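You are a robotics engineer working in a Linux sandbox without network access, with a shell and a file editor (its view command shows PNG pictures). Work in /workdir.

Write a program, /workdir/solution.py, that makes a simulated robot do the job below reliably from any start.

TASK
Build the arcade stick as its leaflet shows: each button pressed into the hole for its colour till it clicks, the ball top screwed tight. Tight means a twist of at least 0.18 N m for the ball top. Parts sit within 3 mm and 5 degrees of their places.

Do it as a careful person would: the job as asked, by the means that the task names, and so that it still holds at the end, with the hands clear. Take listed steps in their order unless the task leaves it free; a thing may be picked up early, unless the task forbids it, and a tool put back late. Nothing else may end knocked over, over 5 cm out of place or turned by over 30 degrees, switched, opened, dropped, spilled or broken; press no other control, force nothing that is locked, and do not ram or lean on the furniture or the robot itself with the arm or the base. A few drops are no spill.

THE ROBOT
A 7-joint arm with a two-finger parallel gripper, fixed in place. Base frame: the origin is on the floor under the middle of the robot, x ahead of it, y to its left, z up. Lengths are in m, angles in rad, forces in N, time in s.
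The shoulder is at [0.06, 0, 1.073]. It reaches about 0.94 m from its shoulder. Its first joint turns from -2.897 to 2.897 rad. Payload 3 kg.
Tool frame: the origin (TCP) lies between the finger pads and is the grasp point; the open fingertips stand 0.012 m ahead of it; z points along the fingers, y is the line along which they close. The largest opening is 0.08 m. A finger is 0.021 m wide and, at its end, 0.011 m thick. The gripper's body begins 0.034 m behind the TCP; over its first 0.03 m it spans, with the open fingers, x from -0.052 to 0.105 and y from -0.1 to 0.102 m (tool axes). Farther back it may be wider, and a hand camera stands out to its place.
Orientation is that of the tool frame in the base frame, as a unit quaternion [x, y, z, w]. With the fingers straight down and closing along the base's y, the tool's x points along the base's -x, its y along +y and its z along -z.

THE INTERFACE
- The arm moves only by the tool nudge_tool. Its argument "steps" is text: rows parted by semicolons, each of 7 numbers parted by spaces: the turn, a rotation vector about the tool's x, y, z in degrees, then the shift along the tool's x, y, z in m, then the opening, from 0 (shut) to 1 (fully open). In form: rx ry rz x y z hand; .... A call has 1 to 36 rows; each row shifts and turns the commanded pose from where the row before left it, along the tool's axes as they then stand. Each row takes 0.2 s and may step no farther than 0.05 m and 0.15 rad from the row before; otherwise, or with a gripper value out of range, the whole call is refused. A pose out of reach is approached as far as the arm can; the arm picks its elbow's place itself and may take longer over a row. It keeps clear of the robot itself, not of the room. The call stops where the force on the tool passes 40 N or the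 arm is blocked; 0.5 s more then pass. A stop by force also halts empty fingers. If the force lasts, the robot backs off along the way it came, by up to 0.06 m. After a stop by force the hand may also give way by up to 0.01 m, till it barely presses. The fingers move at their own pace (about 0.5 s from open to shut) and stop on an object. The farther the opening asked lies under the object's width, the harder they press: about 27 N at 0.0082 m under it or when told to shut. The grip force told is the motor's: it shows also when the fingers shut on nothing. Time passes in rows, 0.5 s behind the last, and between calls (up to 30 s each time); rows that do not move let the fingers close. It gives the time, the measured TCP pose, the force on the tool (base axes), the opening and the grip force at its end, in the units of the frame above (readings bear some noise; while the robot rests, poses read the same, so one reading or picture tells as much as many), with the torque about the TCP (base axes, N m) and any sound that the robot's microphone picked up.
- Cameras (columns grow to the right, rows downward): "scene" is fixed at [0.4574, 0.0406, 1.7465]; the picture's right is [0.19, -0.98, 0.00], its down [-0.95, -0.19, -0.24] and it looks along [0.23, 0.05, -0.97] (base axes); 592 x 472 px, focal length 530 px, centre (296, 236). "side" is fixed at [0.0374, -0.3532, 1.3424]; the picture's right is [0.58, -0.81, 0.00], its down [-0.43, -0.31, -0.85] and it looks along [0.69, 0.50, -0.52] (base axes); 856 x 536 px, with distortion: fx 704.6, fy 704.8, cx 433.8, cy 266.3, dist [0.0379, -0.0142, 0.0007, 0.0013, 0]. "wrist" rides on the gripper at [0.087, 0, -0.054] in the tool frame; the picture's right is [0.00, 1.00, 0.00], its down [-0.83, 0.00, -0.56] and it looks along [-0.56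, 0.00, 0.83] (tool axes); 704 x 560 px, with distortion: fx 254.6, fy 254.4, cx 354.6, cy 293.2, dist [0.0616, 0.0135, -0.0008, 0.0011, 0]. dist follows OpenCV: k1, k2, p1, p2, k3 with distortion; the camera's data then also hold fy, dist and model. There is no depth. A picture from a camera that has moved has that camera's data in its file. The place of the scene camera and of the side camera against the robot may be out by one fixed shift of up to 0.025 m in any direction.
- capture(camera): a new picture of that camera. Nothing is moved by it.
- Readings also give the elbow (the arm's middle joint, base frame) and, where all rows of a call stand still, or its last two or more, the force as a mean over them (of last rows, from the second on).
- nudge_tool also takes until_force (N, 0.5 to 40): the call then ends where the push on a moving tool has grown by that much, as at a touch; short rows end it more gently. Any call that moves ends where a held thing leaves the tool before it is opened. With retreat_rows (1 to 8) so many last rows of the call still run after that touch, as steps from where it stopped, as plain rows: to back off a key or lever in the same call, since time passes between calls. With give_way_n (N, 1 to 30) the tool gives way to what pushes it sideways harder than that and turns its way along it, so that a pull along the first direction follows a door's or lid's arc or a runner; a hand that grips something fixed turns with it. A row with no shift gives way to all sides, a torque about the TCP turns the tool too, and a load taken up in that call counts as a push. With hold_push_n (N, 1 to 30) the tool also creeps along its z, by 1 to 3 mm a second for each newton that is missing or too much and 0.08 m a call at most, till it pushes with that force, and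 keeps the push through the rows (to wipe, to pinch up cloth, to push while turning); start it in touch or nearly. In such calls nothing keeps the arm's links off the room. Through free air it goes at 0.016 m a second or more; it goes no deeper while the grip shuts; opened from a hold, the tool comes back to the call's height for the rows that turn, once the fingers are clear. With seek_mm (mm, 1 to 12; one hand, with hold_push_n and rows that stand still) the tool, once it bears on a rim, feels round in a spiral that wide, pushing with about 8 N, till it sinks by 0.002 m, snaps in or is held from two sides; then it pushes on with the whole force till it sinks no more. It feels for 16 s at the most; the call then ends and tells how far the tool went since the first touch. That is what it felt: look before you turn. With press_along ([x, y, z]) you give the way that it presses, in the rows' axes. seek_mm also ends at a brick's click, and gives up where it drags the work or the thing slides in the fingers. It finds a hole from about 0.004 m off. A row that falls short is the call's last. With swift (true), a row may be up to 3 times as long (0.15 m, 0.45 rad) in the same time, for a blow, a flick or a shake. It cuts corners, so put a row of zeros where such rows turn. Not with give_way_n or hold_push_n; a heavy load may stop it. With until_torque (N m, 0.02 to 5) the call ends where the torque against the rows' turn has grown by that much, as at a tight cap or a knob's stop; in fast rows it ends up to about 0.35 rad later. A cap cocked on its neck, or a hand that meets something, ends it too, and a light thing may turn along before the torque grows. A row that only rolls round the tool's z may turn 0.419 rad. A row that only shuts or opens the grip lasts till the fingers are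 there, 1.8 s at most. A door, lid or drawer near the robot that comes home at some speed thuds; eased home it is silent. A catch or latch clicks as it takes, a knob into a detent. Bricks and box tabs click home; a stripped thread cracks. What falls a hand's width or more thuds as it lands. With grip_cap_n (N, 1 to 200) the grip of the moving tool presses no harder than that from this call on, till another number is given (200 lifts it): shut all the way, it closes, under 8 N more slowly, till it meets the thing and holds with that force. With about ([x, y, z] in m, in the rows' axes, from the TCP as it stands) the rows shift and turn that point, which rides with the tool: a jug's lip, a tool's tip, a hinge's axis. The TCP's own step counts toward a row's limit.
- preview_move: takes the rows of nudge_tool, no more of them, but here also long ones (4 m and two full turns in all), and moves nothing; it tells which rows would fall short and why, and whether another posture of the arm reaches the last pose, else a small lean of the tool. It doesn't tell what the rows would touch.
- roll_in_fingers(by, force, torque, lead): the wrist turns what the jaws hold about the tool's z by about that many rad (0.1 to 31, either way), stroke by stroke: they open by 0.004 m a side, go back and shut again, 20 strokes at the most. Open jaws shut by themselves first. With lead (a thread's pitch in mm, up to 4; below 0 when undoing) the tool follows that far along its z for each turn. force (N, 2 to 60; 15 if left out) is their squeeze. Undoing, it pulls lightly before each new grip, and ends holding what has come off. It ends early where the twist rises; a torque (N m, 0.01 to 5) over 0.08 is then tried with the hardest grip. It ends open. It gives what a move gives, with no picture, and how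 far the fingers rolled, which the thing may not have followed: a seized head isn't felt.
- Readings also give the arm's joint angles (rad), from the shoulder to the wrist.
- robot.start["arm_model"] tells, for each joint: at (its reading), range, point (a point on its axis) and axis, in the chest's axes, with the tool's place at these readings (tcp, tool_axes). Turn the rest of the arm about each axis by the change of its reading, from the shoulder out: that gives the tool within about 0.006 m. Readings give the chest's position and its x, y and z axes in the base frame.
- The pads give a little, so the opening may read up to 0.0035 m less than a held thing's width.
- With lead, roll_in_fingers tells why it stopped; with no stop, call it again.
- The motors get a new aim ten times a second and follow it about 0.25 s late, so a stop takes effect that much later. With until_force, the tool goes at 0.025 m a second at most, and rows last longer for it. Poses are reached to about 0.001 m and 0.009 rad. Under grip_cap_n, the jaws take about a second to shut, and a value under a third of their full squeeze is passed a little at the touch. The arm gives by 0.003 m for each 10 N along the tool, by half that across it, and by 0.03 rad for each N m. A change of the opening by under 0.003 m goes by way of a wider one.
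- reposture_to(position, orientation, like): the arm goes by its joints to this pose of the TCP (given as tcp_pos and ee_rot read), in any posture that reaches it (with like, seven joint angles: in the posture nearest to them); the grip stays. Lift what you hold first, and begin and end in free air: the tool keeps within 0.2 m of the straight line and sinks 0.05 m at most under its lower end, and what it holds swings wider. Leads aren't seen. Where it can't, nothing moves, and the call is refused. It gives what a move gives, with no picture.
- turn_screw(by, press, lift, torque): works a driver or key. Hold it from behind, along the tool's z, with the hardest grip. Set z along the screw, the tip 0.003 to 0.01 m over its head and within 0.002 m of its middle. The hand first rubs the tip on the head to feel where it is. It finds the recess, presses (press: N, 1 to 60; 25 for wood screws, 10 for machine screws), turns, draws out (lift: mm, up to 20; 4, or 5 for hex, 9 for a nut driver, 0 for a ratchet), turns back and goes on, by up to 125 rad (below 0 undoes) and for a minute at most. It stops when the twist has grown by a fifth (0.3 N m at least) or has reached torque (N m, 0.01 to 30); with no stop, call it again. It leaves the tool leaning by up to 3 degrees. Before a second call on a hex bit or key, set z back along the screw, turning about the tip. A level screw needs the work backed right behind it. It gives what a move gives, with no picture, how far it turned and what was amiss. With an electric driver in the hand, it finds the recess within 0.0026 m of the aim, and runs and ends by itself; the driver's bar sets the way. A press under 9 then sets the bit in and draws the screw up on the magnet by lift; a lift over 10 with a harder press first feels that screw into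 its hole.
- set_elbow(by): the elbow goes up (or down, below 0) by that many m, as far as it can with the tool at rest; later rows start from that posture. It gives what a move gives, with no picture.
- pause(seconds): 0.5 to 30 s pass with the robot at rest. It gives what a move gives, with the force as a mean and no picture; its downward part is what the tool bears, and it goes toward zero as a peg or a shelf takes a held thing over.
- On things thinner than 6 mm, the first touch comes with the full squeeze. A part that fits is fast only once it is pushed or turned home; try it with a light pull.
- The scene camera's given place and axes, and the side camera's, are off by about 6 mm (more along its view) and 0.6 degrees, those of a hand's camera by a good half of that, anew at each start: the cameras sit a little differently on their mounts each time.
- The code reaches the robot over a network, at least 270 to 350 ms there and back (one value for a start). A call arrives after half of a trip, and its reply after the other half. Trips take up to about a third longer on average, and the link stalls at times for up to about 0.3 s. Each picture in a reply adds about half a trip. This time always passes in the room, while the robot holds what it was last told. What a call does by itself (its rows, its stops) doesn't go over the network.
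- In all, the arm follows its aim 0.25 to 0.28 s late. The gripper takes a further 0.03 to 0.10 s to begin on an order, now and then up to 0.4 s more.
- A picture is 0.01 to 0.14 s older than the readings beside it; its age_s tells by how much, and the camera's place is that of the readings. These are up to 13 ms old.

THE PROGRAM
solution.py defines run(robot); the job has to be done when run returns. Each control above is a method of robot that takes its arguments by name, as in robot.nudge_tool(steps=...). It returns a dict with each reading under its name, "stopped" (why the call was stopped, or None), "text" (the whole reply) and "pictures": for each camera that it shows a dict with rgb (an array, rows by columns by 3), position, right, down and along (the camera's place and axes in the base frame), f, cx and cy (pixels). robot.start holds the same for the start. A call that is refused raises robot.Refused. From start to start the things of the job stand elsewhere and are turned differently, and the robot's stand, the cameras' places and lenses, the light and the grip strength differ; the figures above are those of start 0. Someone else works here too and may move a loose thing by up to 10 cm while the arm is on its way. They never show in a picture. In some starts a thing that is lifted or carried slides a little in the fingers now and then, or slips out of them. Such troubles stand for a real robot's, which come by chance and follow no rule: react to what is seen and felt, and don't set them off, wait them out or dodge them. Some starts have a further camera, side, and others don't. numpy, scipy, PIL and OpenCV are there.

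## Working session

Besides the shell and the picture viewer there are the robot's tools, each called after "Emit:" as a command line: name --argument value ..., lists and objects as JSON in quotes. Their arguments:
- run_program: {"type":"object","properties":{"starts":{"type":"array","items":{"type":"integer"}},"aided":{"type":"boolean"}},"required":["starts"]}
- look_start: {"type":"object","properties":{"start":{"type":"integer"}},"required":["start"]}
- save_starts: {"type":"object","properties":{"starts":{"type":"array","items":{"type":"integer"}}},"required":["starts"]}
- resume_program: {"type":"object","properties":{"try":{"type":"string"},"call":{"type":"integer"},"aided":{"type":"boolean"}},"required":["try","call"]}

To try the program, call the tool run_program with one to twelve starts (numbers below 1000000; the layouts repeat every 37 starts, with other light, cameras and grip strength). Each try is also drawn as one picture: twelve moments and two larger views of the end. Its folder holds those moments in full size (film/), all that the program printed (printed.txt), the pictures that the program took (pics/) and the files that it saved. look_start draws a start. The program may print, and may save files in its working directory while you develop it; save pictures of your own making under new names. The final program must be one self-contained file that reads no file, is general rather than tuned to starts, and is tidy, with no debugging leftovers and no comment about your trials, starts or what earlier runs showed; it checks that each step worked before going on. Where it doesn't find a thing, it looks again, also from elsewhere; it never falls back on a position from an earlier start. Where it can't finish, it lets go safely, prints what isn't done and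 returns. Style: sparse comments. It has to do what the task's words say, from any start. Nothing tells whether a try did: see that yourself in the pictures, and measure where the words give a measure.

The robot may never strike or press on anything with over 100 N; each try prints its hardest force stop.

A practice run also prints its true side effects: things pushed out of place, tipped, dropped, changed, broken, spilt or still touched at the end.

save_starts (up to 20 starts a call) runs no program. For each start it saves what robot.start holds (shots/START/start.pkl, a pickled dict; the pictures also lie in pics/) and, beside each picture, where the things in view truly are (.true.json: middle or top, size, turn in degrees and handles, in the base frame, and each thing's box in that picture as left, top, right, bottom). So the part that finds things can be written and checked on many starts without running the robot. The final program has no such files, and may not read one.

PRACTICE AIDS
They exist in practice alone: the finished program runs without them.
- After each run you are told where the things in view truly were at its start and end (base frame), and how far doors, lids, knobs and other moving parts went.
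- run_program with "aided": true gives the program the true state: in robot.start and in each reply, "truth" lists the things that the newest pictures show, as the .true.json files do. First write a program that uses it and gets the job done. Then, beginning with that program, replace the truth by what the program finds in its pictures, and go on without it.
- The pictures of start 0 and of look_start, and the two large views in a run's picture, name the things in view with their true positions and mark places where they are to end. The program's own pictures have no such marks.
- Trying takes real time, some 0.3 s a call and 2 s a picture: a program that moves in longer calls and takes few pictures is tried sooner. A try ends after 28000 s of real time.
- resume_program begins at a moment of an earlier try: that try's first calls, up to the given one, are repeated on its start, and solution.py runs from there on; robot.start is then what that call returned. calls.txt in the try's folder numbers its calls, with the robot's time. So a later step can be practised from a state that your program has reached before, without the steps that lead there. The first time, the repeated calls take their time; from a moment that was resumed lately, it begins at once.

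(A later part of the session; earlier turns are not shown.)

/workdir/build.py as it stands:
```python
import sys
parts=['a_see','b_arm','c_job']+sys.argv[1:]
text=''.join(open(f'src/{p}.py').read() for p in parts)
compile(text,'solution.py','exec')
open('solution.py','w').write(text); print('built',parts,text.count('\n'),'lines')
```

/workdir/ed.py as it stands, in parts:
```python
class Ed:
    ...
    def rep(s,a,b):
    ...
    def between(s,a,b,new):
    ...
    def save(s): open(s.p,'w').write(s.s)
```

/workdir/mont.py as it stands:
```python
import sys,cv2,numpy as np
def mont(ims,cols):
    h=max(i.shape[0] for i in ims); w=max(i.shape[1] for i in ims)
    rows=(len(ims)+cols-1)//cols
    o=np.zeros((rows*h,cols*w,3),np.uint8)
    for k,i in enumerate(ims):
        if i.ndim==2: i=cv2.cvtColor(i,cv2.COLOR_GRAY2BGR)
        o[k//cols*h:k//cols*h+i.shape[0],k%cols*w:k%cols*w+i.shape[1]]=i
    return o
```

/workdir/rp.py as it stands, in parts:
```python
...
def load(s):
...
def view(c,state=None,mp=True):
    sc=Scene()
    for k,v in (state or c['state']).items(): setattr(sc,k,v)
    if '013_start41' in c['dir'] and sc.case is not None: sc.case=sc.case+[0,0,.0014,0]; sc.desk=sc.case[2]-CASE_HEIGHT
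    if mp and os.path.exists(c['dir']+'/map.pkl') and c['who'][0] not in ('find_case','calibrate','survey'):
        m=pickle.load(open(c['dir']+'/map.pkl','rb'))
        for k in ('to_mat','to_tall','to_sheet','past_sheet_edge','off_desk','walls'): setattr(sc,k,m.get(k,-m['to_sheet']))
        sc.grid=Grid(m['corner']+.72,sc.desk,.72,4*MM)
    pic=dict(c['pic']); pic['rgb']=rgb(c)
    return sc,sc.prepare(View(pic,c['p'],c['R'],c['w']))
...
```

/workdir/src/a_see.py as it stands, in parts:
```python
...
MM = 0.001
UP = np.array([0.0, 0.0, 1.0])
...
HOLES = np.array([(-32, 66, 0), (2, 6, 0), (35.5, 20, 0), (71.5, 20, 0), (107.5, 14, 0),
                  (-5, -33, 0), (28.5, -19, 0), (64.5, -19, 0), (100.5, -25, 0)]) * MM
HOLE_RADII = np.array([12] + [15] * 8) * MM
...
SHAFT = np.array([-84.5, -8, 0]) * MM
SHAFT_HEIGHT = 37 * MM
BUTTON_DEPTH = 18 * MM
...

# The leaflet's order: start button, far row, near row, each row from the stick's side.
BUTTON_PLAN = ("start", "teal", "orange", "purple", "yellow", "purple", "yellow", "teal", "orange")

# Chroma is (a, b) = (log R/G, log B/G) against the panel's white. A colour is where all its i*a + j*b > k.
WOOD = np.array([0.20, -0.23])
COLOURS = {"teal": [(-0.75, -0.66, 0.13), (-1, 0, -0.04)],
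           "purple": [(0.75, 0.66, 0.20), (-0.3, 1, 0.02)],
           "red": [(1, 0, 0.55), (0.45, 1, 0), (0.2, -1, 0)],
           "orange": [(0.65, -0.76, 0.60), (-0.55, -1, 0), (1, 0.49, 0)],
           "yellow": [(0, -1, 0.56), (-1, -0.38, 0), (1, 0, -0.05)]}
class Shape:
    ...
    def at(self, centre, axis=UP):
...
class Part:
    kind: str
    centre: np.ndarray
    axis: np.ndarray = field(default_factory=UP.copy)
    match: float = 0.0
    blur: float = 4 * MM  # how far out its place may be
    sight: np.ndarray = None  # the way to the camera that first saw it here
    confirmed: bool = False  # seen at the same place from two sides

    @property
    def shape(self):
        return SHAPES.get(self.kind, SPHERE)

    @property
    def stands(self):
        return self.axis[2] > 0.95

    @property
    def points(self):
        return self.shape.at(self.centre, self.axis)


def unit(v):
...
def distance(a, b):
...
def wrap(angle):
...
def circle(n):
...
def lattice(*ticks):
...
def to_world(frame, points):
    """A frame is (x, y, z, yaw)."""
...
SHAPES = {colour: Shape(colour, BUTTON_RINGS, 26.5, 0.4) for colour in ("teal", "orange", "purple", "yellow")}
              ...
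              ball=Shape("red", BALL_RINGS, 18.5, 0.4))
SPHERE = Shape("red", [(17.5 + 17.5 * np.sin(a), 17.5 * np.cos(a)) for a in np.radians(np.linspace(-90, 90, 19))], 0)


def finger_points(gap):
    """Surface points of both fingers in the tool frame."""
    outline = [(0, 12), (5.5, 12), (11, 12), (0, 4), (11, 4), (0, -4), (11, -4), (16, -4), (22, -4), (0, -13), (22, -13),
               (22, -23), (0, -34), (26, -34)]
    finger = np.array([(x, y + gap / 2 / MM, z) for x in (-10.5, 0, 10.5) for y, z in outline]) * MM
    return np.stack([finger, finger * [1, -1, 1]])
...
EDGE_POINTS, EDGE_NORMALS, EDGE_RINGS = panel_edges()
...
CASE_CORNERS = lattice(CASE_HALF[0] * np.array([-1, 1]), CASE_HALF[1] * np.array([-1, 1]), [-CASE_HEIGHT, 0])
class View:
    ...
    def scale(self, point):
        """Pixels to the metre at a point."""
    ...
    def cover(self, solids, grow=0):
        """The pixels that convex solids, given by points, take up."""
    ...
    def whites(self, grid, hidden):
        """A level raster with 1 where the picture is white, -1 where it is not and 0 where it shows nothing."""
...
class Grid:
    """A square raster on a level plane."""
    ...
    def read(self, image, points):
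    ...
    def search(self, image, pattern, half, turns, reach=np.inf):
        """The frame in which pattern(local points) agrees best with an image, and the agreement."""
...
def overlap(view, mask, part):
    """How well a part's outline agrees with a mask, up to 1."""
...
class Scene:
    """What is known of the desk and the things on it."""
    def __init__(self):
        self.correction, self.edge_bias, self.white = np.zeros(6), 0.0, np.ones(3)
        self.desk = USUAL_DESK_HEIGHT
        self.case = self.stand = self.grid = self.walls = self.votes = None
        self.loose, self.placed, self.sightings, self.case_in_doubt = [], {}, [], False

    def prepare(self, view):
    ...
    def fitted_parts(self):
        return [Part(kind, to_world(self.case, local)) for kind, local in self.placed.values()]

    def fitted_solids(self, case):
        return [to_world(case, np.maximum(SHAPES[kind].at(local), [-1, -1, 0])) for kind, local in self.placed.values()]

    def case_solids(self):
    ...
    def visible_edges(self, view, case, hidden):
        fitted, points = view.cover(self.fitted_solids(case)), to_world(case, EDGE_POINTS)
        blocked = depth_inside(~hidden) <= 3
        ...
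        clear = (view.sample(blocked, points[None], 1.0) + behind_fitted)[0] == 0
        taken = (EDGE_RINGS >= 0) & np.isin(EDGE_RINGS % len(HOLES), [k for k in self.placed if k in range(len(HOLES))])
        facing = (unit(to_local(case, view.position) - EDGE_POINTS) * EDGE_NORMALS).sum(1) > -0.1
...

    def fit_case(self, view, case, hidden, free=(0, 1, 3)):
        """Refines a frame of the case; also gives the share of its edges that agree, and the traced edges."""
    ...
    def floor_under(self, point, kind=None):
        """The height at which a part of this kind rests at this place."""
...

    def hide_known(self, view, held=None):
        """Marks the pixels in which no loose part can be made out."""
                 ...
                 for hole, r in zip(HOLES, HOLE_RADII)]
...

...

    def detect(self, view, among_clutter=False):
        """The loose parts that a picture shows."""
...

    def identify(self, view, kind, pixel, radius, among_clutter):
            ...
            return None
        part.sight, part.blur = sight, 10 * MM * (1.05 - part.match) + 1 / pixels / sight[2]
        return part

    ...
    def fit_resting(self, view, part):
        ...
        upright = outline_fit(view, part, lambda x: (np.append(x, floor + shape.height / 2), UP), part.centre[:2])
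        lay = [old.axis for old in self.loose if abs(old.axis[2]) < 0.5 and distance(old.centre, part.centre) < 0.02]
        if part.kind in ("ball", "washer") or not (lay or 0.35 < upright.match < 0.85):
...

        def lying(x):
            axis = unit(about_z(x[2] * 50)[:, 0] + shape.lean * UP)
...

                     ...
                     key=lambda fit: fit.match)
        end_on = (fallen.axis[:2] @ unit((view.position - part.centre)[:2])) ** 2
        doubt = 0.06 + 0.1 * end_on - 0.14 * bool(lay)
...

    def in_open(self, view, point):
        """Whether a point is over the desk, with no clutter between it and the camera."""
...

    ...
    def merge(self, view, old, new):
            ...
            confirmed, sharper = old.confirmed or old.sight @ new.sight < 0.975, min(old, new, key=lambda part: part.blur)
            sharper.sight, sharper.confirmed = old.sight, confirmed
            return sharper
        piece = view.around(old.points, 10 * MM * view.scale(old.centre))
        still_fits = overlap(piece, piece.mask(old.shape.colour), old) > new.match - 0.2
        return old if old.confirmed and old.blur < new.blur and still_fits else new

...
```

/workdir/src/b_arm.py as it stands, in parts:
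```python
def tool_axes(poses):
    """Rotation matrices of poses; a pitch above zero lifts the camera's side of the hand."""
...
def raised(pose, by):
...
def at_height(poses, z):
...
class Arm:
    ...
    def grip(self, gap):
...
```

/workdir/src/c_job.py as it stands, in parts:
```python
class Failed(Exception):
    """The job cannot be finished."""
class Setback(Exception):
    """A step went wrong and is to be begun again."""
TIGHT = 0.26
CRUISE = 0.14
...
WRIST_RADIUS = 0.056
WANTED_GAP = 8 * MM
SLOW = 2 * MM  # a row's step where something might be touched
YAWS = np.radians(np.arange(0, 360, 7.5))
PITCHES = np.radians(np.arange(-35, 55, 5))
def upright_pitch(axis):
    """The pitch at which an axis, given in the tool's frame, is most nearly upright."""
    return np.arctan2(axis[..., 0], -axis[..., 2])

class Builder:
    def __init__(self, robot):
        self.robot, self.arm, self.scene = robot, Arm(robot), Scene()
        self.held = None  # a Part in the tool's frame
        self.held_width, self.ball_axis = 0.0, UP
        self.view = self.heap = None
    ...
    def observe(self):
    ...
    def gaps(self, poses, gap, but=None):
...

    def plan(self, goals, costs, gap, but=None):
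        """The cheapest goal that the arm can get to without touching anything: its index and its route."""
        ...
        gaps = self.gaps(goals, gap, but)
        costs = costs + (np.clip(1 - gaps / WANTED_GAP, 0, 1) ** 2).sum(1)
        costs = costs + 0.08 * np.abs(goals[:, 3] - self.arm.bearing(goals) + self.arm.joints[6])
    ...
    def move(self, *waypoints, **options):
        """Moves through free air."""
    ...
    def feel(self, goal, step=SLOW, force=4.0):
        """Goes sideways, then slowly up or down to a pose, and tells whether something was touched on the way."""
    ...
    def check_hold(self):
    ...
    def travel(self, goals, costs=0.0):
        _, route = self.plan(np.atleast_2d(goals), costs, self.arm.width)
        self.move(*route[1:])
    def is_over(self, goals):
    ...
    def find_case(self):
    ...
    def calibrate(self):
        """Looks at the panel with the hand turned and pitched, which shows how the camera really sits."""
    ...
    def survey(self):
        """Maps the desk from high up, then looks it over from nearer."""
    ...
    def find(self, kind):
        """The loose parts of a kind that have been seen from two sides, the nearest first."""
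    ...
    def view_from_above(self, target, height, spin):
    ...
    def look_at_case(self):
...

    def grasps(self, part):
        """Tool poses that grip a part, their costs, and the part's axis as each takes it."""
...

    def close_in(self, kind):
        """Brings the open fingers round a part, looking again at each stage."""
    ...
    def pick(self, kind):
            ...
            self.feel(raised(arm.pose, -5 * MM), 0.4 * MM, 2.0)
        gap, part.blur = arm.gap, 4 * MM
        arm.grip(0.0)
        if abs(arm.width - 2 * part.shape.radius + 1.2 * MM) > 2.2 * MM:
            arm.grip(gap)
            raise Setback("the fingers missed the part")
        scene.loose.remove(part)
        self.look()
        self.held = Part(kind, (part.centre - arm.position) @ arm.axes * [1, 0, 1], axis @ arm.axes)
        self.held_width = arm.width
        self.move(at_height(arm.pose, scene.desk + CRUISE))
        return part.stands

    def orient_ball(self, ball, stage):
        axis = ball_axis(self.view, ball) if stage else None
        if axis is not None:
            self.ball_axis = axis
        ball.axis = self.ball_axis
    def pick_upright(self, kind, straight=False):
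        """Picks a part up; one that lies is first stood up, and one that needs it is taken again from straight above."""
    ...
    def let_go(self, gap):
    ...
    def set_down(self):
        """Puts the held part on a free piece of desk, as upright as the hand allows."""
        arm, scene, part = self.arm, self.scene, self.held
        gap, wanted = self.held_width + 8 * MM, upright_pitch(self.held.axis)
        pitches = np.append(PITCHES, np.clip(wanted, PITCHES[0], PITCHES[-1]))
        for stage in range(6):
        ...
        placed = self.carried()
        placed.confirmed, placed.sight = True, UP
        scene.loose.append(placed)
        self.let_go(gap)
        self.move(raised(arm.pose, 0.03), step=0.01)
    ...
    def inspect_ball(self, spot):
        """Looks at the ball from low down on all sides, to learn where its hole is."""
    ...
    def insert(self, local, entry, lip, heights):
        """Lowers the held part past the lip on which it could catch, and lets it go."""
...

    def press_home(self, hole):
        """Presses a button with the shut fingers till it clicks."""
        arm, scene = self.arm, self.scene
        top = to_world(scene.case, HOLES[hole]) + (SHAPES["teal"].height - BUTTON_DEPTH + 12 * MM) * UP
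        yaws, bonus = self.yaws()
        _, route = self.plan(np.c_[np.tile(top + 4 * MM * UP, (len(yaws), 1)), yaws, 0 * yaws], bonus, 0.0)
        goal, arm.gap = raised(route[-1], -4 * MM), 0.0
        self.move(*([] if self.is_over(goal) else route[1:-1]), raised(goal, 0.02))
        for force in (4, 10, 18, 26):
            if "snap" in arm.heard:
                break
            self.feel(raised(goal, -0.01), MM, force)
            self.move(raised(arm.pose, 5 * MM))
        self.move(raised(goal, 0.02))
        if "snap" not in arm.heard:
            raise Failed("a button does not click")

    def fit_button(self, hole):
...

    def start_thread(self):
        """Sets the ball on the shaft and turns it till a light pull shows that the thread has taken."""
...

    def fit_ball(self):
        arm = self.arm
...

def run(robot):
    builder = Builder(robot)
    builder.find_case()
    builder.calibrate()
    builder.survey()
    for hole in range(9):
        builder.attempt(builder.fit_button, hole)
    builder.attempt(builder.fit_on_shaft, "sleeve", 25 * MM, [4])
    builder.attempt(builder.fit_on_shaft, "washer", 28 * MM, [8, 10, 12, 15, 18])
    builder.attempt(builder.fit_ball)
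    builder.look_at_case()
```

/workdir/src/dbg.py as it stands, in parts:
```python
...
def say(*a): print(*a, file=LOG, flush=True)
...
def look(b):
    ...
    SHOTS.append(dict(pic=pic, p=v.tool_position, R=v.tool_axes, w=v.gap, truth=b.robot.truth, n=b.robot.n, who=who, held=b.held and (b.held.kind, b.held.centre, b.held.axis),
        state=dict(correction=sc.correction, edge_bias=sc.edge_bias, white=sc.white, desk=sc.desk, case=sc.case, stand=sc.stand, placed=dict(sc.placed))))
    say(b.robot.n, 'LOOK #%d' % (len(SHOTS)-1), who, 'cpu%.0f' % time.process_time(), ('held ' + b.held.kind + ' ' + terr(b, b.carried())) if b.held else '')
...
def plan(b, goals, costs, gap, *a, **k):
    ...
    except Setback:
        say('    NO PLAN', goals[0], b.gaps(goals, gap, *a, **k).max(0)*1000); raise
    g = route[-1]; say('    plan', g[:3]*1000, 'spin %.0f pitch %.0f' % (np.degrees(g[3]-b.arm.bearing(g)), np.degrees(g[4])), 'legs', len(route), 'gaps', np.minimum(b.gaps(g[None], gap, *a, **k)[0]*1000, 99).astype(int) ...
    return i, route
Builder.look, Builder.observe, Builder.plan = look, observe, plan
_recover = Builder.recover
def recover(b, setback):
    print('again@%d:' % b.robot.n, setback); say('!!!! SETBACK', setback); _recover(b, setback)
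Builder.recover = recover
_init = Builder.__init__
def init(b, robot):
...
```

View /workdir/v/a.png

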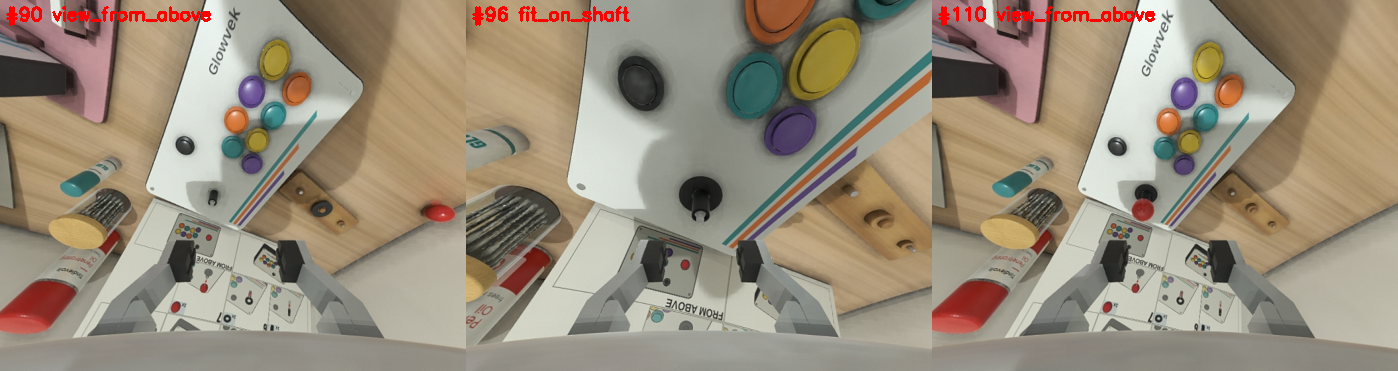

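```bash
cd /workdir; cat ed.py
cat > e1.py <<'E'
from ed import *
e=Ed('a_see')
e.rep('''# The leaflet's order: start button, far row, near row, each row from the stick's side.
BUTTON_PLAN = ("start", "teal", "orange", "purple", "yellow", "purple", "yellow", "teal", "orange")

''','')
e.rep('''np.linspace(-90, 90, 19))], 0)

''','''np.linspace(-90, 90, 19))], 0)

# The leaflet's steps with each part's centre on the case: start button, far row, near row, then the shaft's parts.
BUTTONS = ("start", "teal", "orange", "purple", "yellow", "purple", "yellow", "teal", "orange")
SEATS = [*zip(BUTTONS, HOLES - BUTTON_DEPTH * UP), ("sleeve", SHAFT), ("washer", SHAFT), ("ball", SHAFT + 28 * MM * UP)]
STEPS = [(kind, seat + SHAPES[kind].height / 2 * UP) for kind, seat in SEATS]

''')
e.rep('''    confirmed: bool = False  # seen at the same place from two sides
''','''    confirmed: bool = False  # seen at the same place from two sides
    picture: "View" = None  # the piece of that first picture
''')
e.rep('''        self.loose, self.placed, self.sightings, self.case_in_doubt = [], {}, [], False
''','''        self.loose, self.sightings, self.case_in_doubt = [], [], False
        self.done, self.may_lie = 0, {"sleeve"}
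''')
e.rep("for kind, local in self.placed.values()]\n\n    def fitted_solids","for kind, local in STEPS[:self.done]]\n\n    def fitted_solids")
e.rep("[-1, -1, 0])) for kind, local in self.placed.values()]","[-1, -1, 0])) for kind, local in STEPS[:self.done]]")
e.rep("np.isin(EDGE_RINGS % len(HOLES), [k for k in self.placed if k in range(len(HOLES))])","(EDGE_RINGS % len(HOLES) < self.done)")
e.between('    def hide_known(self','    def detect(self','''    def hole_outlines(self):
        return [to_world(self.case, hole + np.c_[r * circle(24), np.zeros(24)]) for hole, r in zip(HOLES, HOLE_RADII)]

    def hide_known(self, view, held=None):
        """Marks the pixels in which no loose part can be made out."""
        panel = to_world(self.case, CASE_CORNERS[1::2] * [0.96, 0.94, 0])
        view.panel, view.panel_height = view.cover([panel]), self.case[2]
        sides = view.cover(self.case_solids()[:1], 2) & ~view.panel
        known = self.hole_outlines() + self.case_solids()[1:] + ([held.points] if held else [])
        view.hidden = view.hand | sides | view.cover(known, 2)

    def shows_in_place(self, view, step):
        """Whether a picture shows a step's part at its place on the case."""
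        kind, local = STEPS[step]
        colour, points = SHAPES[kind].colour, to_world(self.case, SHAPES[kind].at(local))
        piece = view.around(points, 12 * MM * view.scale(points[0]))
        others = [solid for other, solid in enumerate(self.fitted_solids(self.case)) if other != step]
        piece.hidden = piece.hand | piece.cover(others * (kind != "ball") + self.hole_outlines() * (kind == "start"))
        inside = piece.cover([points[points[:, 2] > self.case[2] - MM]]) & ~piece.hidden
        around = piece.cover([points], 9 * MM * view.scale(points[0])) & ~piece.hidden
        if inside.sum() < 12:
            return False
        dark = piece.light < 0.6 * np.percentile(piece.light[around], 70)
        return (piece.mask(colour) & (dark | (colour in COLOURS)))[inside].mean() > 0.45

    def count_loose(self, kind):
        return sum(needed == kind for needed, _ in STEPS[self.done:])

''')
e.rep('''        part.sight, part.blur = sight, 10 * MM * (1.05 - part.match) + 1 / pixels / sight[2]
''','''        part.sight, part.picture = sight, piece
        part.blur = 10 * MM * (1.05 - part.match) + 1 / pixels / sight[2]
''')
e.between('''        lay = [old.axis for old''','''        def lying(x):''','''        old = next((old for old in self.loose if old.kind == part.kind and distance(old.centre, part.centre) < 0.02), None)
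        if part.kind not in self.may_lie or not (0.35 < upright.match < 0.88 or old and not old.stands):
            return upright

''')
e.between('''        end_on = (fallen.axis''','''    def in_open''','''        lead = fallen.match - upright.match
        if old and old.picture and old.sight @ unit(view.position - part.centre) < 0.975:
            mask = old.picture.mask(shape.colour)
            lead += overlap(old.picture, mask, fallen) - overlap(old.picture, mask, upright)
            if not old.stands:
                lead = max(lead, overlap(old.picture, mask, old) + self.agreement(view, old)
                           - overlap(old.picture, mask, upright) - upright.match)
        end_on = (fallen.axis[:2] @ unit((view.position - part.centre)[:2])) ** 2
        return fallen if lead > 0.06 + 0.1 * end_on * (old is None or old.stands) else upright

    def agreement(self, view, part):
        piece = view.around(part.points, 10 * MM * view.scale(part.centre))
        return overlap(piece, piece.mask(part.shape.colour), part)

''')
e.rep('''            sharper.sight, sharper.confirmed = old.sight, confirmed
''','''            sharper.sight, sharper.picture, sharper.confirmed = old.sight, old.picture, confirmed
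''')
e.rep('''        piece = view.around(old.points, 10 * MM * view.scale(old.centre))
        still_fits = overlap(piece, piece.mask(old.shape.colour), old) > new.match - 0.2
''','''        still_fits = self.agreement(view, old) > new.match - 0.2
''')
e.save()

e=Ed('c_job')
e.rep('''    return np.arctan2(axis[..., 0], -axis[..., 2])''','''    return np.arctan2(axis[..., 0], 0.01 - axis[..., 2])''')
e.rep('''    def plan(self, goals, costs, gap, but=None):''','''    def plan(self, goals, costs, gap, but=None, wanted=8 * MM):''')
e.rep("WANTED_GAP = 8 * MM\n","")
e.rep("gaps / WANTED_GAP","gaps / wanted")
e.rep("self.plan(np.atleast_2d(goals), costs, self.arm.width)","self.plan(np.atleast_2d(goals), costs, self.arm.width, wanted=30 * MM)")
e.rep('''            self.held = None
            raise Setback("the part slipped''','''            self.scene.may_lie |= {self.held.kind} - {"ball", "washer"}
            self.held = None
            raise Setback("the part slipped''')
e.between('    def grasps(self','    def close_in','''    def grasps(self, part, skew):
        """Tool poses that grip a part, their costs, and the part's axis as each takes it. A lying part that is
        taken askew turns in the fingers, till they hold it by its sides or by its ends."""
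        shape, (yaws, bonus) = part.shape, self.yaws()
        axes = np.tile(part.axis, (len(yaws), 1))
        if not part.stands:
            squares = np.arctan2(part.axis[1], part.axis[0]) + np.array([0, np.pi])
            skews = np.array([skew, skew, -skew, -skew])
            turned = Rotation.from_rotvec(np.outer(wrap(4 * skews) / 4, UP)).apply(part.axis)
            any_way = slice(None if part.kind == "ball" or part.axis[2] < -0.9 else 0)
            yaws, bonus = np.r_[np.tile(squares, 2) + skews, yaws[any_way]], np.r_[np.zeros(4), bonus[any_way]]
            axes = np.r_[turned, axes[any_way]]
        ends = [1, -1] if part.kind == "sleeve" and not part.stands else [1]
        which, pitch, end = lattice(np.arange(len(yaws)), PITCHES, ends).T
        which = which.astype(int)
        poses, axes = np.c_[np.tile(part.centre, (len(pitch), 1)), yaws[which], pitch], end[:, None] * axes[which]
        costs = bonus[which] - 0.3 * self.is_over(poses)
        if part.stands:
            poses[:, 2] += shape.grip_height - shape.height / 2
        elif part.kind != "ball" and not skew:
            poses[:, :3] += axes * 6.5 * MM
        fingertips = (12 * np.cos(pitch) + 10.5 * np.abs(np.sin(pitch))) * MM
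        poses[:, 2] = np.maximum(poses[:, 2], self.scene.floor_under(part.centre) + fingertips + 2.5 * MM)
        if part.stands or skew:
            return poses, costs + 1.2 * np.abs(pitch), axes
        held = np.einsum("ni,nij->nj", axes, tool_axes(poses))
        righted = np.c_[poses[:, :4], np.clip(upright_pitch(held), PITCHES[1], PITCHES[-2])]
        lean = np.arccos(np.clip((tool_axes(righted)[:, 2] * held).sum(1), -1, 1))
        return poses, costs + 0.3 * np.abs(pitch) + 3 * lean, axes

    def plan_grasp(self, parts):
        """The first of the parts that can be got at, its axis as it is taken, the opening and the route."""
        for skew, slack, part in product(np.radians([0, 90, 15, 75, 30, 60]), (11 * MM, 7 * MM), parts):
            if skew and (part.stands or part.kind == "ball"):
                continue
            goals, costs, axes = self.grasps(part, skew)
            gap = 2 * part.shape.radius * np.cos(skew) + part.shape.height * np.sin(skew) + slack
            try:
                index, route = self.plan(goals, costs, gap, part)
            except Setback:
                continue
            return part, axes[index], gap, route
        raise Setback("the part is out of reach")

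''')
e.between('''        gap, part.blur = arm.gap''','''    def orient_ball''','''        gap, part.blur = arm.gap, 4 * MM
        arm.grip(0.0)
        narrower = np.ptp(part.shape.at(0, axis) @ arm.axes[:, 1]) - 1.2 * MM - arm.width
        if kind in BUTTONS and kind in scene.may_lie and part.stands and 3 * MM < narrower < 5 * MM:
            axis = -axis  # gripped by its body, so it stands on its head
        elif abs(narrower) > 2.2 * MM:
            arm.grip(gap)
            scene.may_lie |= {kind} - {"ball", "washer"}
            raise Setback("the fingers missed the part")
        scene.loose.remove(part)
        self.held = Part(kind, (part.centre - arm.position) @ arm.axes * [1, 0, 1], axis @ arm.axes)
        self.held_width = arm.width
        self.move(at_height(arm.pose, scene.desk + CRUISE))
        return axis[2] > 0.95

''')
e.rep('''        gap, wanted = self.held_width + 8 * MM, upright_pitch(self.held.axis)
''','''        gap, wanted = self.held_width + 8 * MM, upright_pitch(part.axis)
        if part.kind != "ball" and not PITCHES[0] - 0.25 < wanted < PITCHES[-1] + 0.25:
            wanted -= np.copysign(np.pi / 2, wanted)  # lay it down, as it would only topple
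''')
e.rep('''        placed.confirmed, placed.sight = True, UP
        scene.loose.append(placed)
''','''        if part.kind != "ball" and placed.axis[2] > 0.9:
            placed.axis = UP
        placed.confirmed, placed.sight = placed.stands, UP
        scene.loose.append(placed)
''')
e.between('    def press_home','    def start_thread','''    def press_home(self, hole):
        """Presses a button with the shut fingers till it clicks."""
        arm, scene = self.arm, self.scene
        top = to_world(scene.case, HOLES[hole]) + (SHAPES["teal"].height - BUTTON_DEPTH + 12 * MM) * UP
        yaws, bonus = self.yaws()
        _, route = self.plan(np.c_[np.tile(top + 4 * MM * UP, (len(yaws), 1)), yaws, 0 * yaws], bonus, 0.0)
        goal, arm.gap = raised(route[-1], -4 * MM), 0.0
        self.move(*([] if self.is_over(goal) else route[1:-1]), raised(goal, 0.02))
        for force in (4, 10, 18, 26):
            if "snap" in arm.heard or not self.feel(raised(goal, -0.01), MM, force):
                break
            self.move(raised(arm.pose, 5 * MM))
        self.move(raised(goal, 0.02))
        if "snap" not in arm.heard:
            raise Setback("the button does not click")

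''')
e.between('    def fit_ball(self):','def run(robot)','''    def tighten(self):
        """Screws the ball down till the twist reaches TIGHT."""
        arm = self.arm
        if not self.held:
            yaws, bonus = self.yaws()
            centre = to_world(self.scene.case, STEPS[-1][1]) + 5 * MM * UP
            _, route = self.plan(np.c_[np.tile(centre, (len(yaws), 1)), yaws, 0 * yaws], bonus, 0.05)
            arm.gap = 0.05
            self.move(*route[1:-1])
            if self.feel(route[-1]):
                raise Setback("the fingers met something")
        self.held = None
        for _ in range(4):
            stopped = arm.read(self.robot.roll_in_fingers(by=20, force=20, torque=TIGHT, lead=1.0))
            if stopped:
                break
        arm.grip(0.05)
        self.move(raised(arm.pose, 0.06), step=0.01)
        if "torque asked for" not in (stopped or ""):
            raise Setback(stopped or "the ball does not get tight")

    def bring(self, step):
        kind = STEPS[step][0]
        self.pick_upright(kind, straight=kind == "ball")
        self.arm.heard = ""
        if kind in BUTTONS:
            self.insert(HOLES[step], 0.0, 0.0, np.array([-11, -9, -7, -5, -3.5]) * MM)
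        elif kind == "sleeve":
            self.insert(SHAFT, SHAFT_HEIGHT, 25 * MM, np.array([4]) * MM)
        elif kind == "washer":
            self.insert(SHAFT, SHAFT_HEIGHT, 28 * MM, np.array([8, 10, 12, 15, 18]) * MM)
        elif not self.start_thread():
            self.inspect_ball(self.set_down())
            raise Setback("the thread does not take")

    def is_in_place(self, step):
        """Looks for a step's part on the case, if need be from several sides."""
        for spin in (0.0, np.pi / 2, np.pi):
            view = self.view_from_above(to_world(self.scene.case, STEPS[step][1]), 0.19, spin)
            if view and view.case_seen and self.scene.shows_in_place(view, step):
                return True
        return False

    def fit(self, step):
        """Does one step of the leaflet. After a setback the part may be on the case already."""
        kind = STEPS[step][0]
        for attempt in range(8):
            try:
                if attempt:
                    self.recover()
                if not (attempt and self.is_in_place(step)):
                    self.bring(step)
                if kind in BUTTONS:
                    return self.press_home(step)
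                if kind == "ball":
                    self.tighten()
                if self.is_in_place(step):
                    return None
                raise Setback("the part is not seen in its place")
            except Setback as setback:
                reason = setback
        raise Failed(reason)

    def rise(self):
        self.arm.move(at_height(self.arm.pose, max(self.arm.position[2], self.scene.desk + CRUISE)), step=0.015)

    def recover(self):
        self.rise()
        self.check_hold()
        self.observe()
        self.look_at_case()
        if self.held:
            self.set_down()

    def build(self):
        self.find_case()
        self.calibrate()
        self.survey()
        for step in range(len(STEPS)):
            self.fit(step)
            self.scene.done += 1

    def withdraw(self):
        """Puts down what the hand holds and takes the hand clear."""
        self.rise()
        if self.held:
            try:
                self.set_down()
            except Setback:
                self.arm.move(at_height(self.arm.pose, self.scene.desk), step=MM, until_force=3)
                self.let_go(self.held_width + 8 * MM)
            self.rise()


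''')
t=e.t if hasattr(e,'t') else None
e.save()
s=open('src/c_job.py').read()
s=s[:s.index('def run(robot)')]+'''def run(robot):
    builder = Builder(robot)
    try:
        builder.build()
        print("The arcade stick is built.")
    except (Failed, Setback, robot.Refused) as trouble:
        print(f"Stopped: {trouble}.")
        print("Not done:", ", ".join(kind + " button" * (kind in BUTTONS) for kind, _ in STEPS[builder.scene.done:]))
        builder.withdraw()
'''
open('src/c_job.py','w').write(s)
s=open('src/dbg.py').read()
s=s.replace("placed=dict(sc.placed)","done=sc.done, may_lie=set(sc.may_lie)")
s=s.replace('''_recover = Builder.recover
def recover(b, setback):
    print('again@%d:' % b.robot.n, setback); say('!!!! SETBACK', setback); _recover(b, setback)
Builder.recover = recover
''','''def sinit(s, why):
    Exception.__init__(s, why)
    if why != 'no free way': print('again@%d:' % B.robot.n, why); say('!!!! SETBACK', why)
Setback.__init__ = sinit
''')
s=s.replace("b.gaps(goals, gap, *a, **k).max(0)*1000","b.gaps(goals, gap, *a).max(0)*1000, 'free', (b.gaps(goals, gap, *a).min(1) > 0).sum()").replace("b.gaps(g[None], gap, *a, **k)","b.gaps(g[None], gap, *a)").replace("'    NO PLAN', goals[0],","'    NO PLAN', goals[0][:3]*1000,")
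open('src/dbg.py','w').write(s)
s=open('rp.py').read()
s=s.replace("    if '013_start41'","    if 'placed' in (state or c['state']): sc.done=len(sc.placed)\n    if '013_start41'")
open('rp.py','w').write(s)
E
python e1.py && python build.py dbg; grep -n "BUTTON_PLAN\|\.placed" src/*.py ev.py
```

```text
class Ed:
    def __init__(s,name): s.p=f'/workdir/src/{name}.py'; s.s=open(s.p).read()
    def rep(s,a,b):
        assert s.s.count(a)==1,(a,s.s.count(a)); s.s=s.s.replace(a,b)
    def between(s,a,b,new):
        i=s.s.index(a); j=s.s.index(b,i+1) if b else len(s.s); s.s=s.s[:i]+new+s.s[j:]
    def save(s): open(s.p,'w').write(s.s)
built ['a_see', 'b_arm', 'c_job', 'dbg'] 1665 lines
```

```bash
cd /workdir; python - <<'E'
from ed import *
e=Ed('c_job')
e.rep("np.arctan2(axis[..., 0], 0.01 - axis[..., 2])","np.arctan2(axis[..., 0], 0.2 * axis[..., 1] ** 2 - axis[..., 2])")
e.rep('''        for step in range(len(STEPS)):
            self.fit(step)
''','''        while self.scene.done < len(STEPS):
            self.fit(self.scene.done)
''')
e.save()
E
cat > src/exp.py <<'E'
def _run(robot):
    b = Builder(robot); b.find_case(); b.calibrate(); b.survey()
    sl = b.find('sleeve')[0]
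    b.fit(9 if not sl.stands else 11)
E
python build.py dbg exp
```

```text
built ['a_see', 'b_arm', 'c_job', 'dbg', 'exp'] 1669 lines
```

Emit:
run_program --starts '[10,35,36,15]' --aided true

```text
start 10: the program ran to its end; ended at 2439 s after 564 calls; force stops 0; side effects: none; picture: runs/022_start10/film.png
truly, at the start (base frame, m): arcade stick case middle [0.48, 0.249, 0.786], turned -94.0 degrees; shaft sleeve middle [0.74, 0.489, 0.754], turned -125.0 degrees; dust washer middle [0.662, 0.512, 0.763], turned -95.0 degrees; arcade button middle [0.532, 0.499, 0.753], turned 177.0 degrees; arcade button middle [0.461, 0.492, 0.753], turned 128.0 degrees; arcade button middle [0.58, 0.557, 0.753], turned 19.0 degrees; arcade button middle [0.482, 0.559, 0.753], turned 15.0 degrees; arcade button middle [0.548, 0.635, 0.753], turned -45.0 degrees; arcade button middle [0.744, 0.359, 0.753], turned 0.0 degrees; arcade button middle [0.385, 0.51, 0.753], turned 40.0 degrees; arcade button middle [0.749, 0.549, 0.753], turned -170.0 degrees; small start button middle [0.68, 0.223, 0.753], turned 87.0 degrees; ball top middle [0.56, 0.584, 0.757], turned -119.0 degrees
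truly, at the end (base frame, m): arcade stick case middle [0.48, 0.249, 0.786], turned -94.0 degrees; shaft sleeve middle [0.74, 0.489, 0.754], turned -125.0 degrees; dust washer middle [0.662, 0.512, 0.763], turned -95.0 degrees; arcade button middle [0.532, 0.499, 0.753], turned 177.0 degrees; arcade button middle [0.461, 0.492, 0.753], turned 128.0 degrees; arcade button middle [0.58, 0.557, 0.753], turned 19.0 degrees; arcade button middle [0.482, 0.559, 0.753], turned 15.0 degrees; arcade button middle [0.548, 0.635, 0.753], turned -45.0 degrees; arcade button middle [0.744, 0.359, 0.753], turned 0.0 degrees; arcade button middle [0.385, 0.51, 0.753], turned 40.0 degrees; arcade button middle [0.749, 0.549, 0.753], turned -170.0 degrees; small start button middle [0.68, 0.223, 0.753], turned 87.0 degrees; ball top middle [0.641, 0.136, 0.757], turned 58.0 degrees; memory stick middle [0.548, 0.019, 0.769], turned -90.0 degrees; glue stick middle [0.775, 0.065, 0.788], turned -90.0 degrees; memory stick middle [0.548, -0.031, 0.769], turned -90.0 degrees
again@93: the thread does not take
again@150: the thread does not take
again@204: the thread does not take
again@263: the thread does not take
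again@403: the part cannot be stood up
again@457: the thread does not take
again@509: the thread does not take
again@564: the thread does not take
Traceback (most recent call last):
  File "solution.py", line 1659, in run
    try: _run(spy)
         ~~~~^^^^^
  File "solution.py", line 1669, in _run
    b.fit(9 if not sl.stands else 11)
    ~~~~~^^^^^^^^^^^^^^^^^^^^^^^^^^^^
  File "solution.py", line 1545, in fit
    raise Failed(reason)
<run_path>.Failed: the thread does not take

calls 564 pics 180 simt 2438.4 cpu 510

start 35: the program ran to its end; ended at 32 s after 10 calls; force stops 0; side effects: none; picture: runs/022_start35/film.png
truly, at the start (base frame, m): arcade stick case middle [0.45, -0.136, 0.786], turned -137.0 degrees; shaft sleeve middle [0.642, -0.053, 0.747], turned 30.0 degrees; dust washer middle [0.736, -0.047, 0.763], turned -146.0 degrees; arcade button middle [0.667, -0.234, 0.753], turned 172.0 degrees; arcade button middle [0.486, 0.083, 0.753], turned -131.0 degrees; arcade button middle [0.79, 0.114, 0.753], turned 8.0 degrees; arcade button middle [0.66, 0.068, 0.753], turned 121.0 degrees; arcade button middle [0.554, 0.138, 0.753], turned 137.0 degrees; arcade button middle [0.754, -0.159, 0.753], turned 70.0 degrees; arcade button middle [0.604, -0.198, 0.753], turned -163.0 degrees; arcade button middle [0.89, 0.016, 0.753], turned -143.0 degrees; small start button middle [0.595, -0.027, 0.753], turned 118.0 degrees; ball top middle [0.697, 0.216, 0.756], turned 30.0 degrees; peg stand middle [0.741, -0.044, 0.753], turned -146.0 degrees; memory stick middle [0.33, -0.304, 0.769], turned -135.0 degrees; thumb nut middle [0.244, -0.216, 0.762], turned -135.0 degrees
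truly, at the end (base frame, m): arcade stick case middle [0.45, -0.136, 0.786], turned -137.0 degrees; shaft sleeve middle [0.642, -0.053, 0.747], turned 30.0 degrees; dust washer middle [0.736, -0.047, 0.763], turned -146.0 degrees; arcade button middle [0.667, -0.234, 0.753], turned 172.0 degrees; arcade button middle [0.486, 0.083, 0.753], turned -131.0 degrees; arcade button middle [0.79, 0.114, 0.753], turned 8.0 degrees; arcade button middle [0.66, 0.068, 0.753], turned 121.0 degrees; arcade button middle [0.554, 0.138, 0.753], turned 137.0 degrees; arcade button middle [0.754, -0.159, 0.753], turned 70.0 degrees; arcade button middle [0.604, -0.198, 0.753], turned -163.0 degrees; arcade button middle [0.89, 0.016, 0.753], turned -143.0 degrees; small start button middle [0.595, -0.027, 0.753], turned 118.0 degrees; ball top middle [0.697, 0.216, 0.756], turned 30.0 degrees
Traceback (most recent call last):
  File "solution.py", line 1659, in run
    try: _run(spy)
         ~~~~^^^^^
  File "solution.py", line 1667, in _run
    b = Builder(robot); b.find_case(); b.calibrate(); b.survey()
                        ~~~~~~~~~~~^^
  File "solution.py", line 1107, in find_case
    raise Failed("the case is nowhere to be seen")
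<run_path>.Failed: the case is nowhere to be seen

calls 10 pics 5 simt 31.3 cpu 7

start 36: the program ran to its end; ended at 1938 s after 506 calls; force stops 0; side effects: none; picture: runs/022_start36/film.png
truly, at the start (base frame, m): arcade stick case middle [0.471, -0.123, 0.786], turned -135.0 degrees; shaft sleeve middle [0.587, -0.263, 0.754], turned -146.0 degrees; dust washer middle [0.749, -0.057, 0.763], turned -136.0 degrees; arcade button middle [0.831, -0.103, 0.753], turned 4.0 degrees; arcade button middle [0.565, 0.14, 0.753], turned -5.0 degrees; arcade button middle [0.624, 0.106, 0.753], turned -21.0 degrees; arcade button middle [0.709, 0.063, 0.753], turned 67.0 degrees; arcade button middle [0.679, 0.141, 0.753], turned -156.0 degrees; arcade button middle [0.652, 0.226, 0.753], turned 16.0 degrees; arcade button middle [0.506, 0.099, 0.753], turned -48.0 degrees; arcade button middle [0.795, 0.122, 0.753], turned -172.0 degrees; small start button middle [0.571, 0.068, 0.753], turned 148.0 degrees; ball top middle [0.646, -0.172, 0.756], turned 165.0 degrees; memory stick middle [0.33, -0.304, 0.769], turned -135.0 degrees; graphics card middle [0.348, -0.459, 0.805], turned -135.0 degrees; memory stick middle [0.295, -0.339, 0.769], turned -135.0 degrees
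truly, at the end (base frame, m): arcade stick case middle [0.471, -0.123, 0.786], turned -135.0 degrees; shaft sleeve middle [0.587, -0.263, 0.754], turned -146.0 degrees; dust washer middle [0.749, -0.057, 0.763], turned -136.0 degrees; arcade button middle [0.831, -0.103, 0.753], turned 4.0 degrees; arcade button middle [0.565, 0.14, 0.753], turned -5.0 degrees; arcade button middle [0.624, 0.106, 0.753], turned -21.0 degrees; arcade button middle [0.709, 0.063, 0.753], turned 67.0 degrees; arcade button middle [0.679, 0.141, 0.753], turned -156.0 degrees; arcade button middle [0.652, 0.226, 0.753], turned 16.0 degrees; arcade button middle [0.506, 0.099, 0.753], turned -48.0 degrees; arcade button middle [0.795, 0.122, 0.753], turned -172.0 degrees; small start button middle [0.571, 0.068, 0.753], turned 148.0 degrees; ball top middle [0.646, -0.172, 0.756], turned 165.0 degrees; peg stand middle [0.753, -0.054, 0.753], turned -136.0 degrees; leaflet middle [0.833, -0.294, 0.873], turned -136.0 degrees; cotton bud pot middle [0.601, -0.488, 0.787], turned -135.0 degrees
again@114: the part does not stay in place
again@170: the part does not stay in place
again@226: the part does not stay in place
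again@282: the part does not stay in place
again@338: the part does not stay in place
again@394: the part does not stay in place
again@450: the part does not stay in place
again@506: the part does not stay in place
Traceback (most recent call last):
  File "solution.py", line 1659, in run
    try: _run(spy)
         ~~~~^^^^^
  File "solution.py", line 1669, in _run
    b.fit(9 if not sl.stands else 11)
    ~~~~~^^^^^^^^^^^^^^^^^^^^^^^^^^^^
  File "solution.py", line 1545, in fit
    raise Failed(reason)
<run_path>.Failed: the part does not stay in place

calls 506 pics 251 simt 1937.9 cpu 599

start 15: the program ran to its end; ended at 2150 s after 525 calls; force stops 0; side effects: none; picture: runs/022_start15/film.png
truly, at the start (base frame, m): arcade stick case middle [0.442, 0.122, 0.786], turned -92.0 degrees; shaft sleeve middle [0.455, 0.335, 0.754], turned -176.0 degrees; dust washer middle [0.575, 0.4, 0.763], turned -96.0 degrees; arcade button middle [0.311, 0.436, 0.753], turned 175.0 degrees; arcade button middle [0.273, 0.549, 0.753], turned -175.0 degrees; arcade button middle [0.609, 0.268, 0.753], turned 92.0 degrees; arcade button middle [0.478, 0.428, 0.753], turned 56.0 degrees; arcade button middle [0.443, 0.492, 0.753], turned -1.0 degrees; arcade button middle [0.298, 0.362, 0.753], turned 123.0 degrees; arcade button middle [0.365, 0.469, 0.753], turned -179.0 degrees; arcade button middle [0.36, 0.344, 0.753], turned 34.0 degrees; small start button middle [0.416, 0.308, 0.753], turned 14.0 degrees; ball top middle [0.479, 0.489, 0.756], turned -10.0 degrees; peg stand middle [0.576, 0.405, 0.753], turned -96.0 degrees; leaflet middle [0.768, 0.259, 0.873], turned -87.0 degrees
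truly, at the end (base frame, m): arcade stick case middle [0.442, 0.122, 0.786], turned -92.0 degrees; shaft sleeve middle [0.455, 0.335, 0.754], turned -176.0 degrees; dust washer middle [0.575, 0.4, 0.763], turned -96.0 degrees; arcade button middle [0.311, 0.436, 0.753], turned 175.0 degrees; arcade button middle [0.273, 0.549, 0.753], turned -175.0 degrees; arcade button middle [0.609, 0.268, 0.753], turned 92.0 degrees; arcade button middle [0.478, 0.428, 0.753], turned 56.0 degrees; arcade button middle [0.443, 0.492, 0.753], turned -1.0 degrees; arcade button middle [0.298, 0.362, 0.753], turned 123.0 degrees; arcade button middle [0.365, 0.469, 0.753], turned -179.0 degrees; arcade button middle [0.36, 0.344, 0.753], turned 34.0 degrees; small start button middle [0.416, 0.308, 0.753], turned 14.0 degrees; ball top middle [0.618, 0.039, 0.756], turned 26.0 degrees; glue stick middle [0.675, -0.035, 0.788], turned -90.0 degrees; cotton bud pot middle [0.77, -0.02, 0.787], turned -90.0 degrees; memory stick middle [0.448, -0.081, 0.769], turned -90.0 degrees
again@128: the part does not stay in place
again@184: the part does not stay in place
again@240: the part does not stay in place
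again@299: the part does not stay in place
again@355: the part does not stay in place
again@411: the part does not stay in place
again@469: the part does not stay in place
again@525: the part does not stay in place
Traceback (most recent call last):
  File "solution.py", line 1659, in run
    try: _run(spy)
         ~~~~^^^^^
  File "solution.py", line 1669, in _run
    b.fit(9 if not sl.stands else 11)
    ~~~~~^^^^^^^^^^^^^^^^^^^^^^^^^^^^
  File "solution.py", line 1545, in fit
    raise Failed(reason)
<run_path>.Failed: the part does not stay in place

calls 525 pics 245 simt 2149.5 cpu 512
```

```bash
cd /workdir; python lg.py 35; python rp.py 35 0,1,2,3,4 0,0,704,560 3; cat > q.py <<'E'
from rp import *
S=load('35')
for c in S:
    sc,v=view(c); z=.794; h=v.position[2]-z
    grid=Grid(v.position+v.axes[:,2]*min(h,.3),z,min(.25+h,.6),4*MM)
    fr,score=grid.search(v.whites(grid,v.hand),panel_pattern,.19,np.radians(np.arange(0,360,6)))
    print(fr*[1000,1000,1000,57.3],round(score,2),sc.fit_case(v,fr,v.hand,(0,1,2,3))[1], np.percentile(v.light,90), v.chroma[v.light>np.percentile(v.light,90)].mean(0)*100)
E
python q.py
```

```text
1 swing_to t2 rows 9 [ 413.1 -65.9 1180.5] F [0.4, 0.4, -0.5] Mz -0.02 w80.1 
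2 LOOK #0 ['find_case'] cpu2
3 swing_to t8 rows 11 [ 334.3 -233.1 1179.4] F [0.5, -0.6, -0.5] Mz 0.01 w80.1 
4 LOOK #1 ['find_case'] cpu3
5 swing_to t14 rows 19 [ 400.5 118.2 1179.5] F [0.6, -0.6, 0.2] Mz 0.0 w80.1 
6 LOOK #2 ['find_case'] cpu4
7 swing_to t22 rows 27 [ 150.3 -348.6 1178. ] F [-0.3, -0.3, 1.2] Mz 0.0 w80.1 
8 LOOK #3 ['find_case'] cpu5
9 swing_to t31 rows 35 [ 270.1 292.5 1179.2] F [-0.2, -0.7, -0.5] Mz 0.03 w80.1 
10 LOOK #4 ['find_case'] cpu6
Traceback (most recent call last):
 File "solution.py", line 1659, in run
 try: _run(spy)
 ~~~~^^^^^
 File "solution.py", line 1667, in _run
 b = Builder(robot); b.find_case(); b.calibrate(); b.survey()
 ~~~~~~~~~~~^^
 File "solution.py", line 1107, in find_case
 raise Failed("the case is nowhere to be seen")
<run_path>.Failed: the case is nowhere to be seen

[ 818.1 -565.   794.   270. ] 0.39 0.03 198.0454 [ 26.7 -17.3]
[ 417.1 -812.9  794.   212. ] 0.42 0.07246376811594203 201.03806 [ 26.5 -19.1]
[ 982.2 -111.3  794.   292. ] 0.41 0.03636363636363636 199.59666 [ 19.7 -17.1]
[-120.8 -902.8  794.   196. ] 0.41 0.07352941176470588 199.28485 [ 20.  -18.2]
[845.8 423.9 794.  308. ] 0.41 0.0 184.60887 [ 22.1 -19.7]
```

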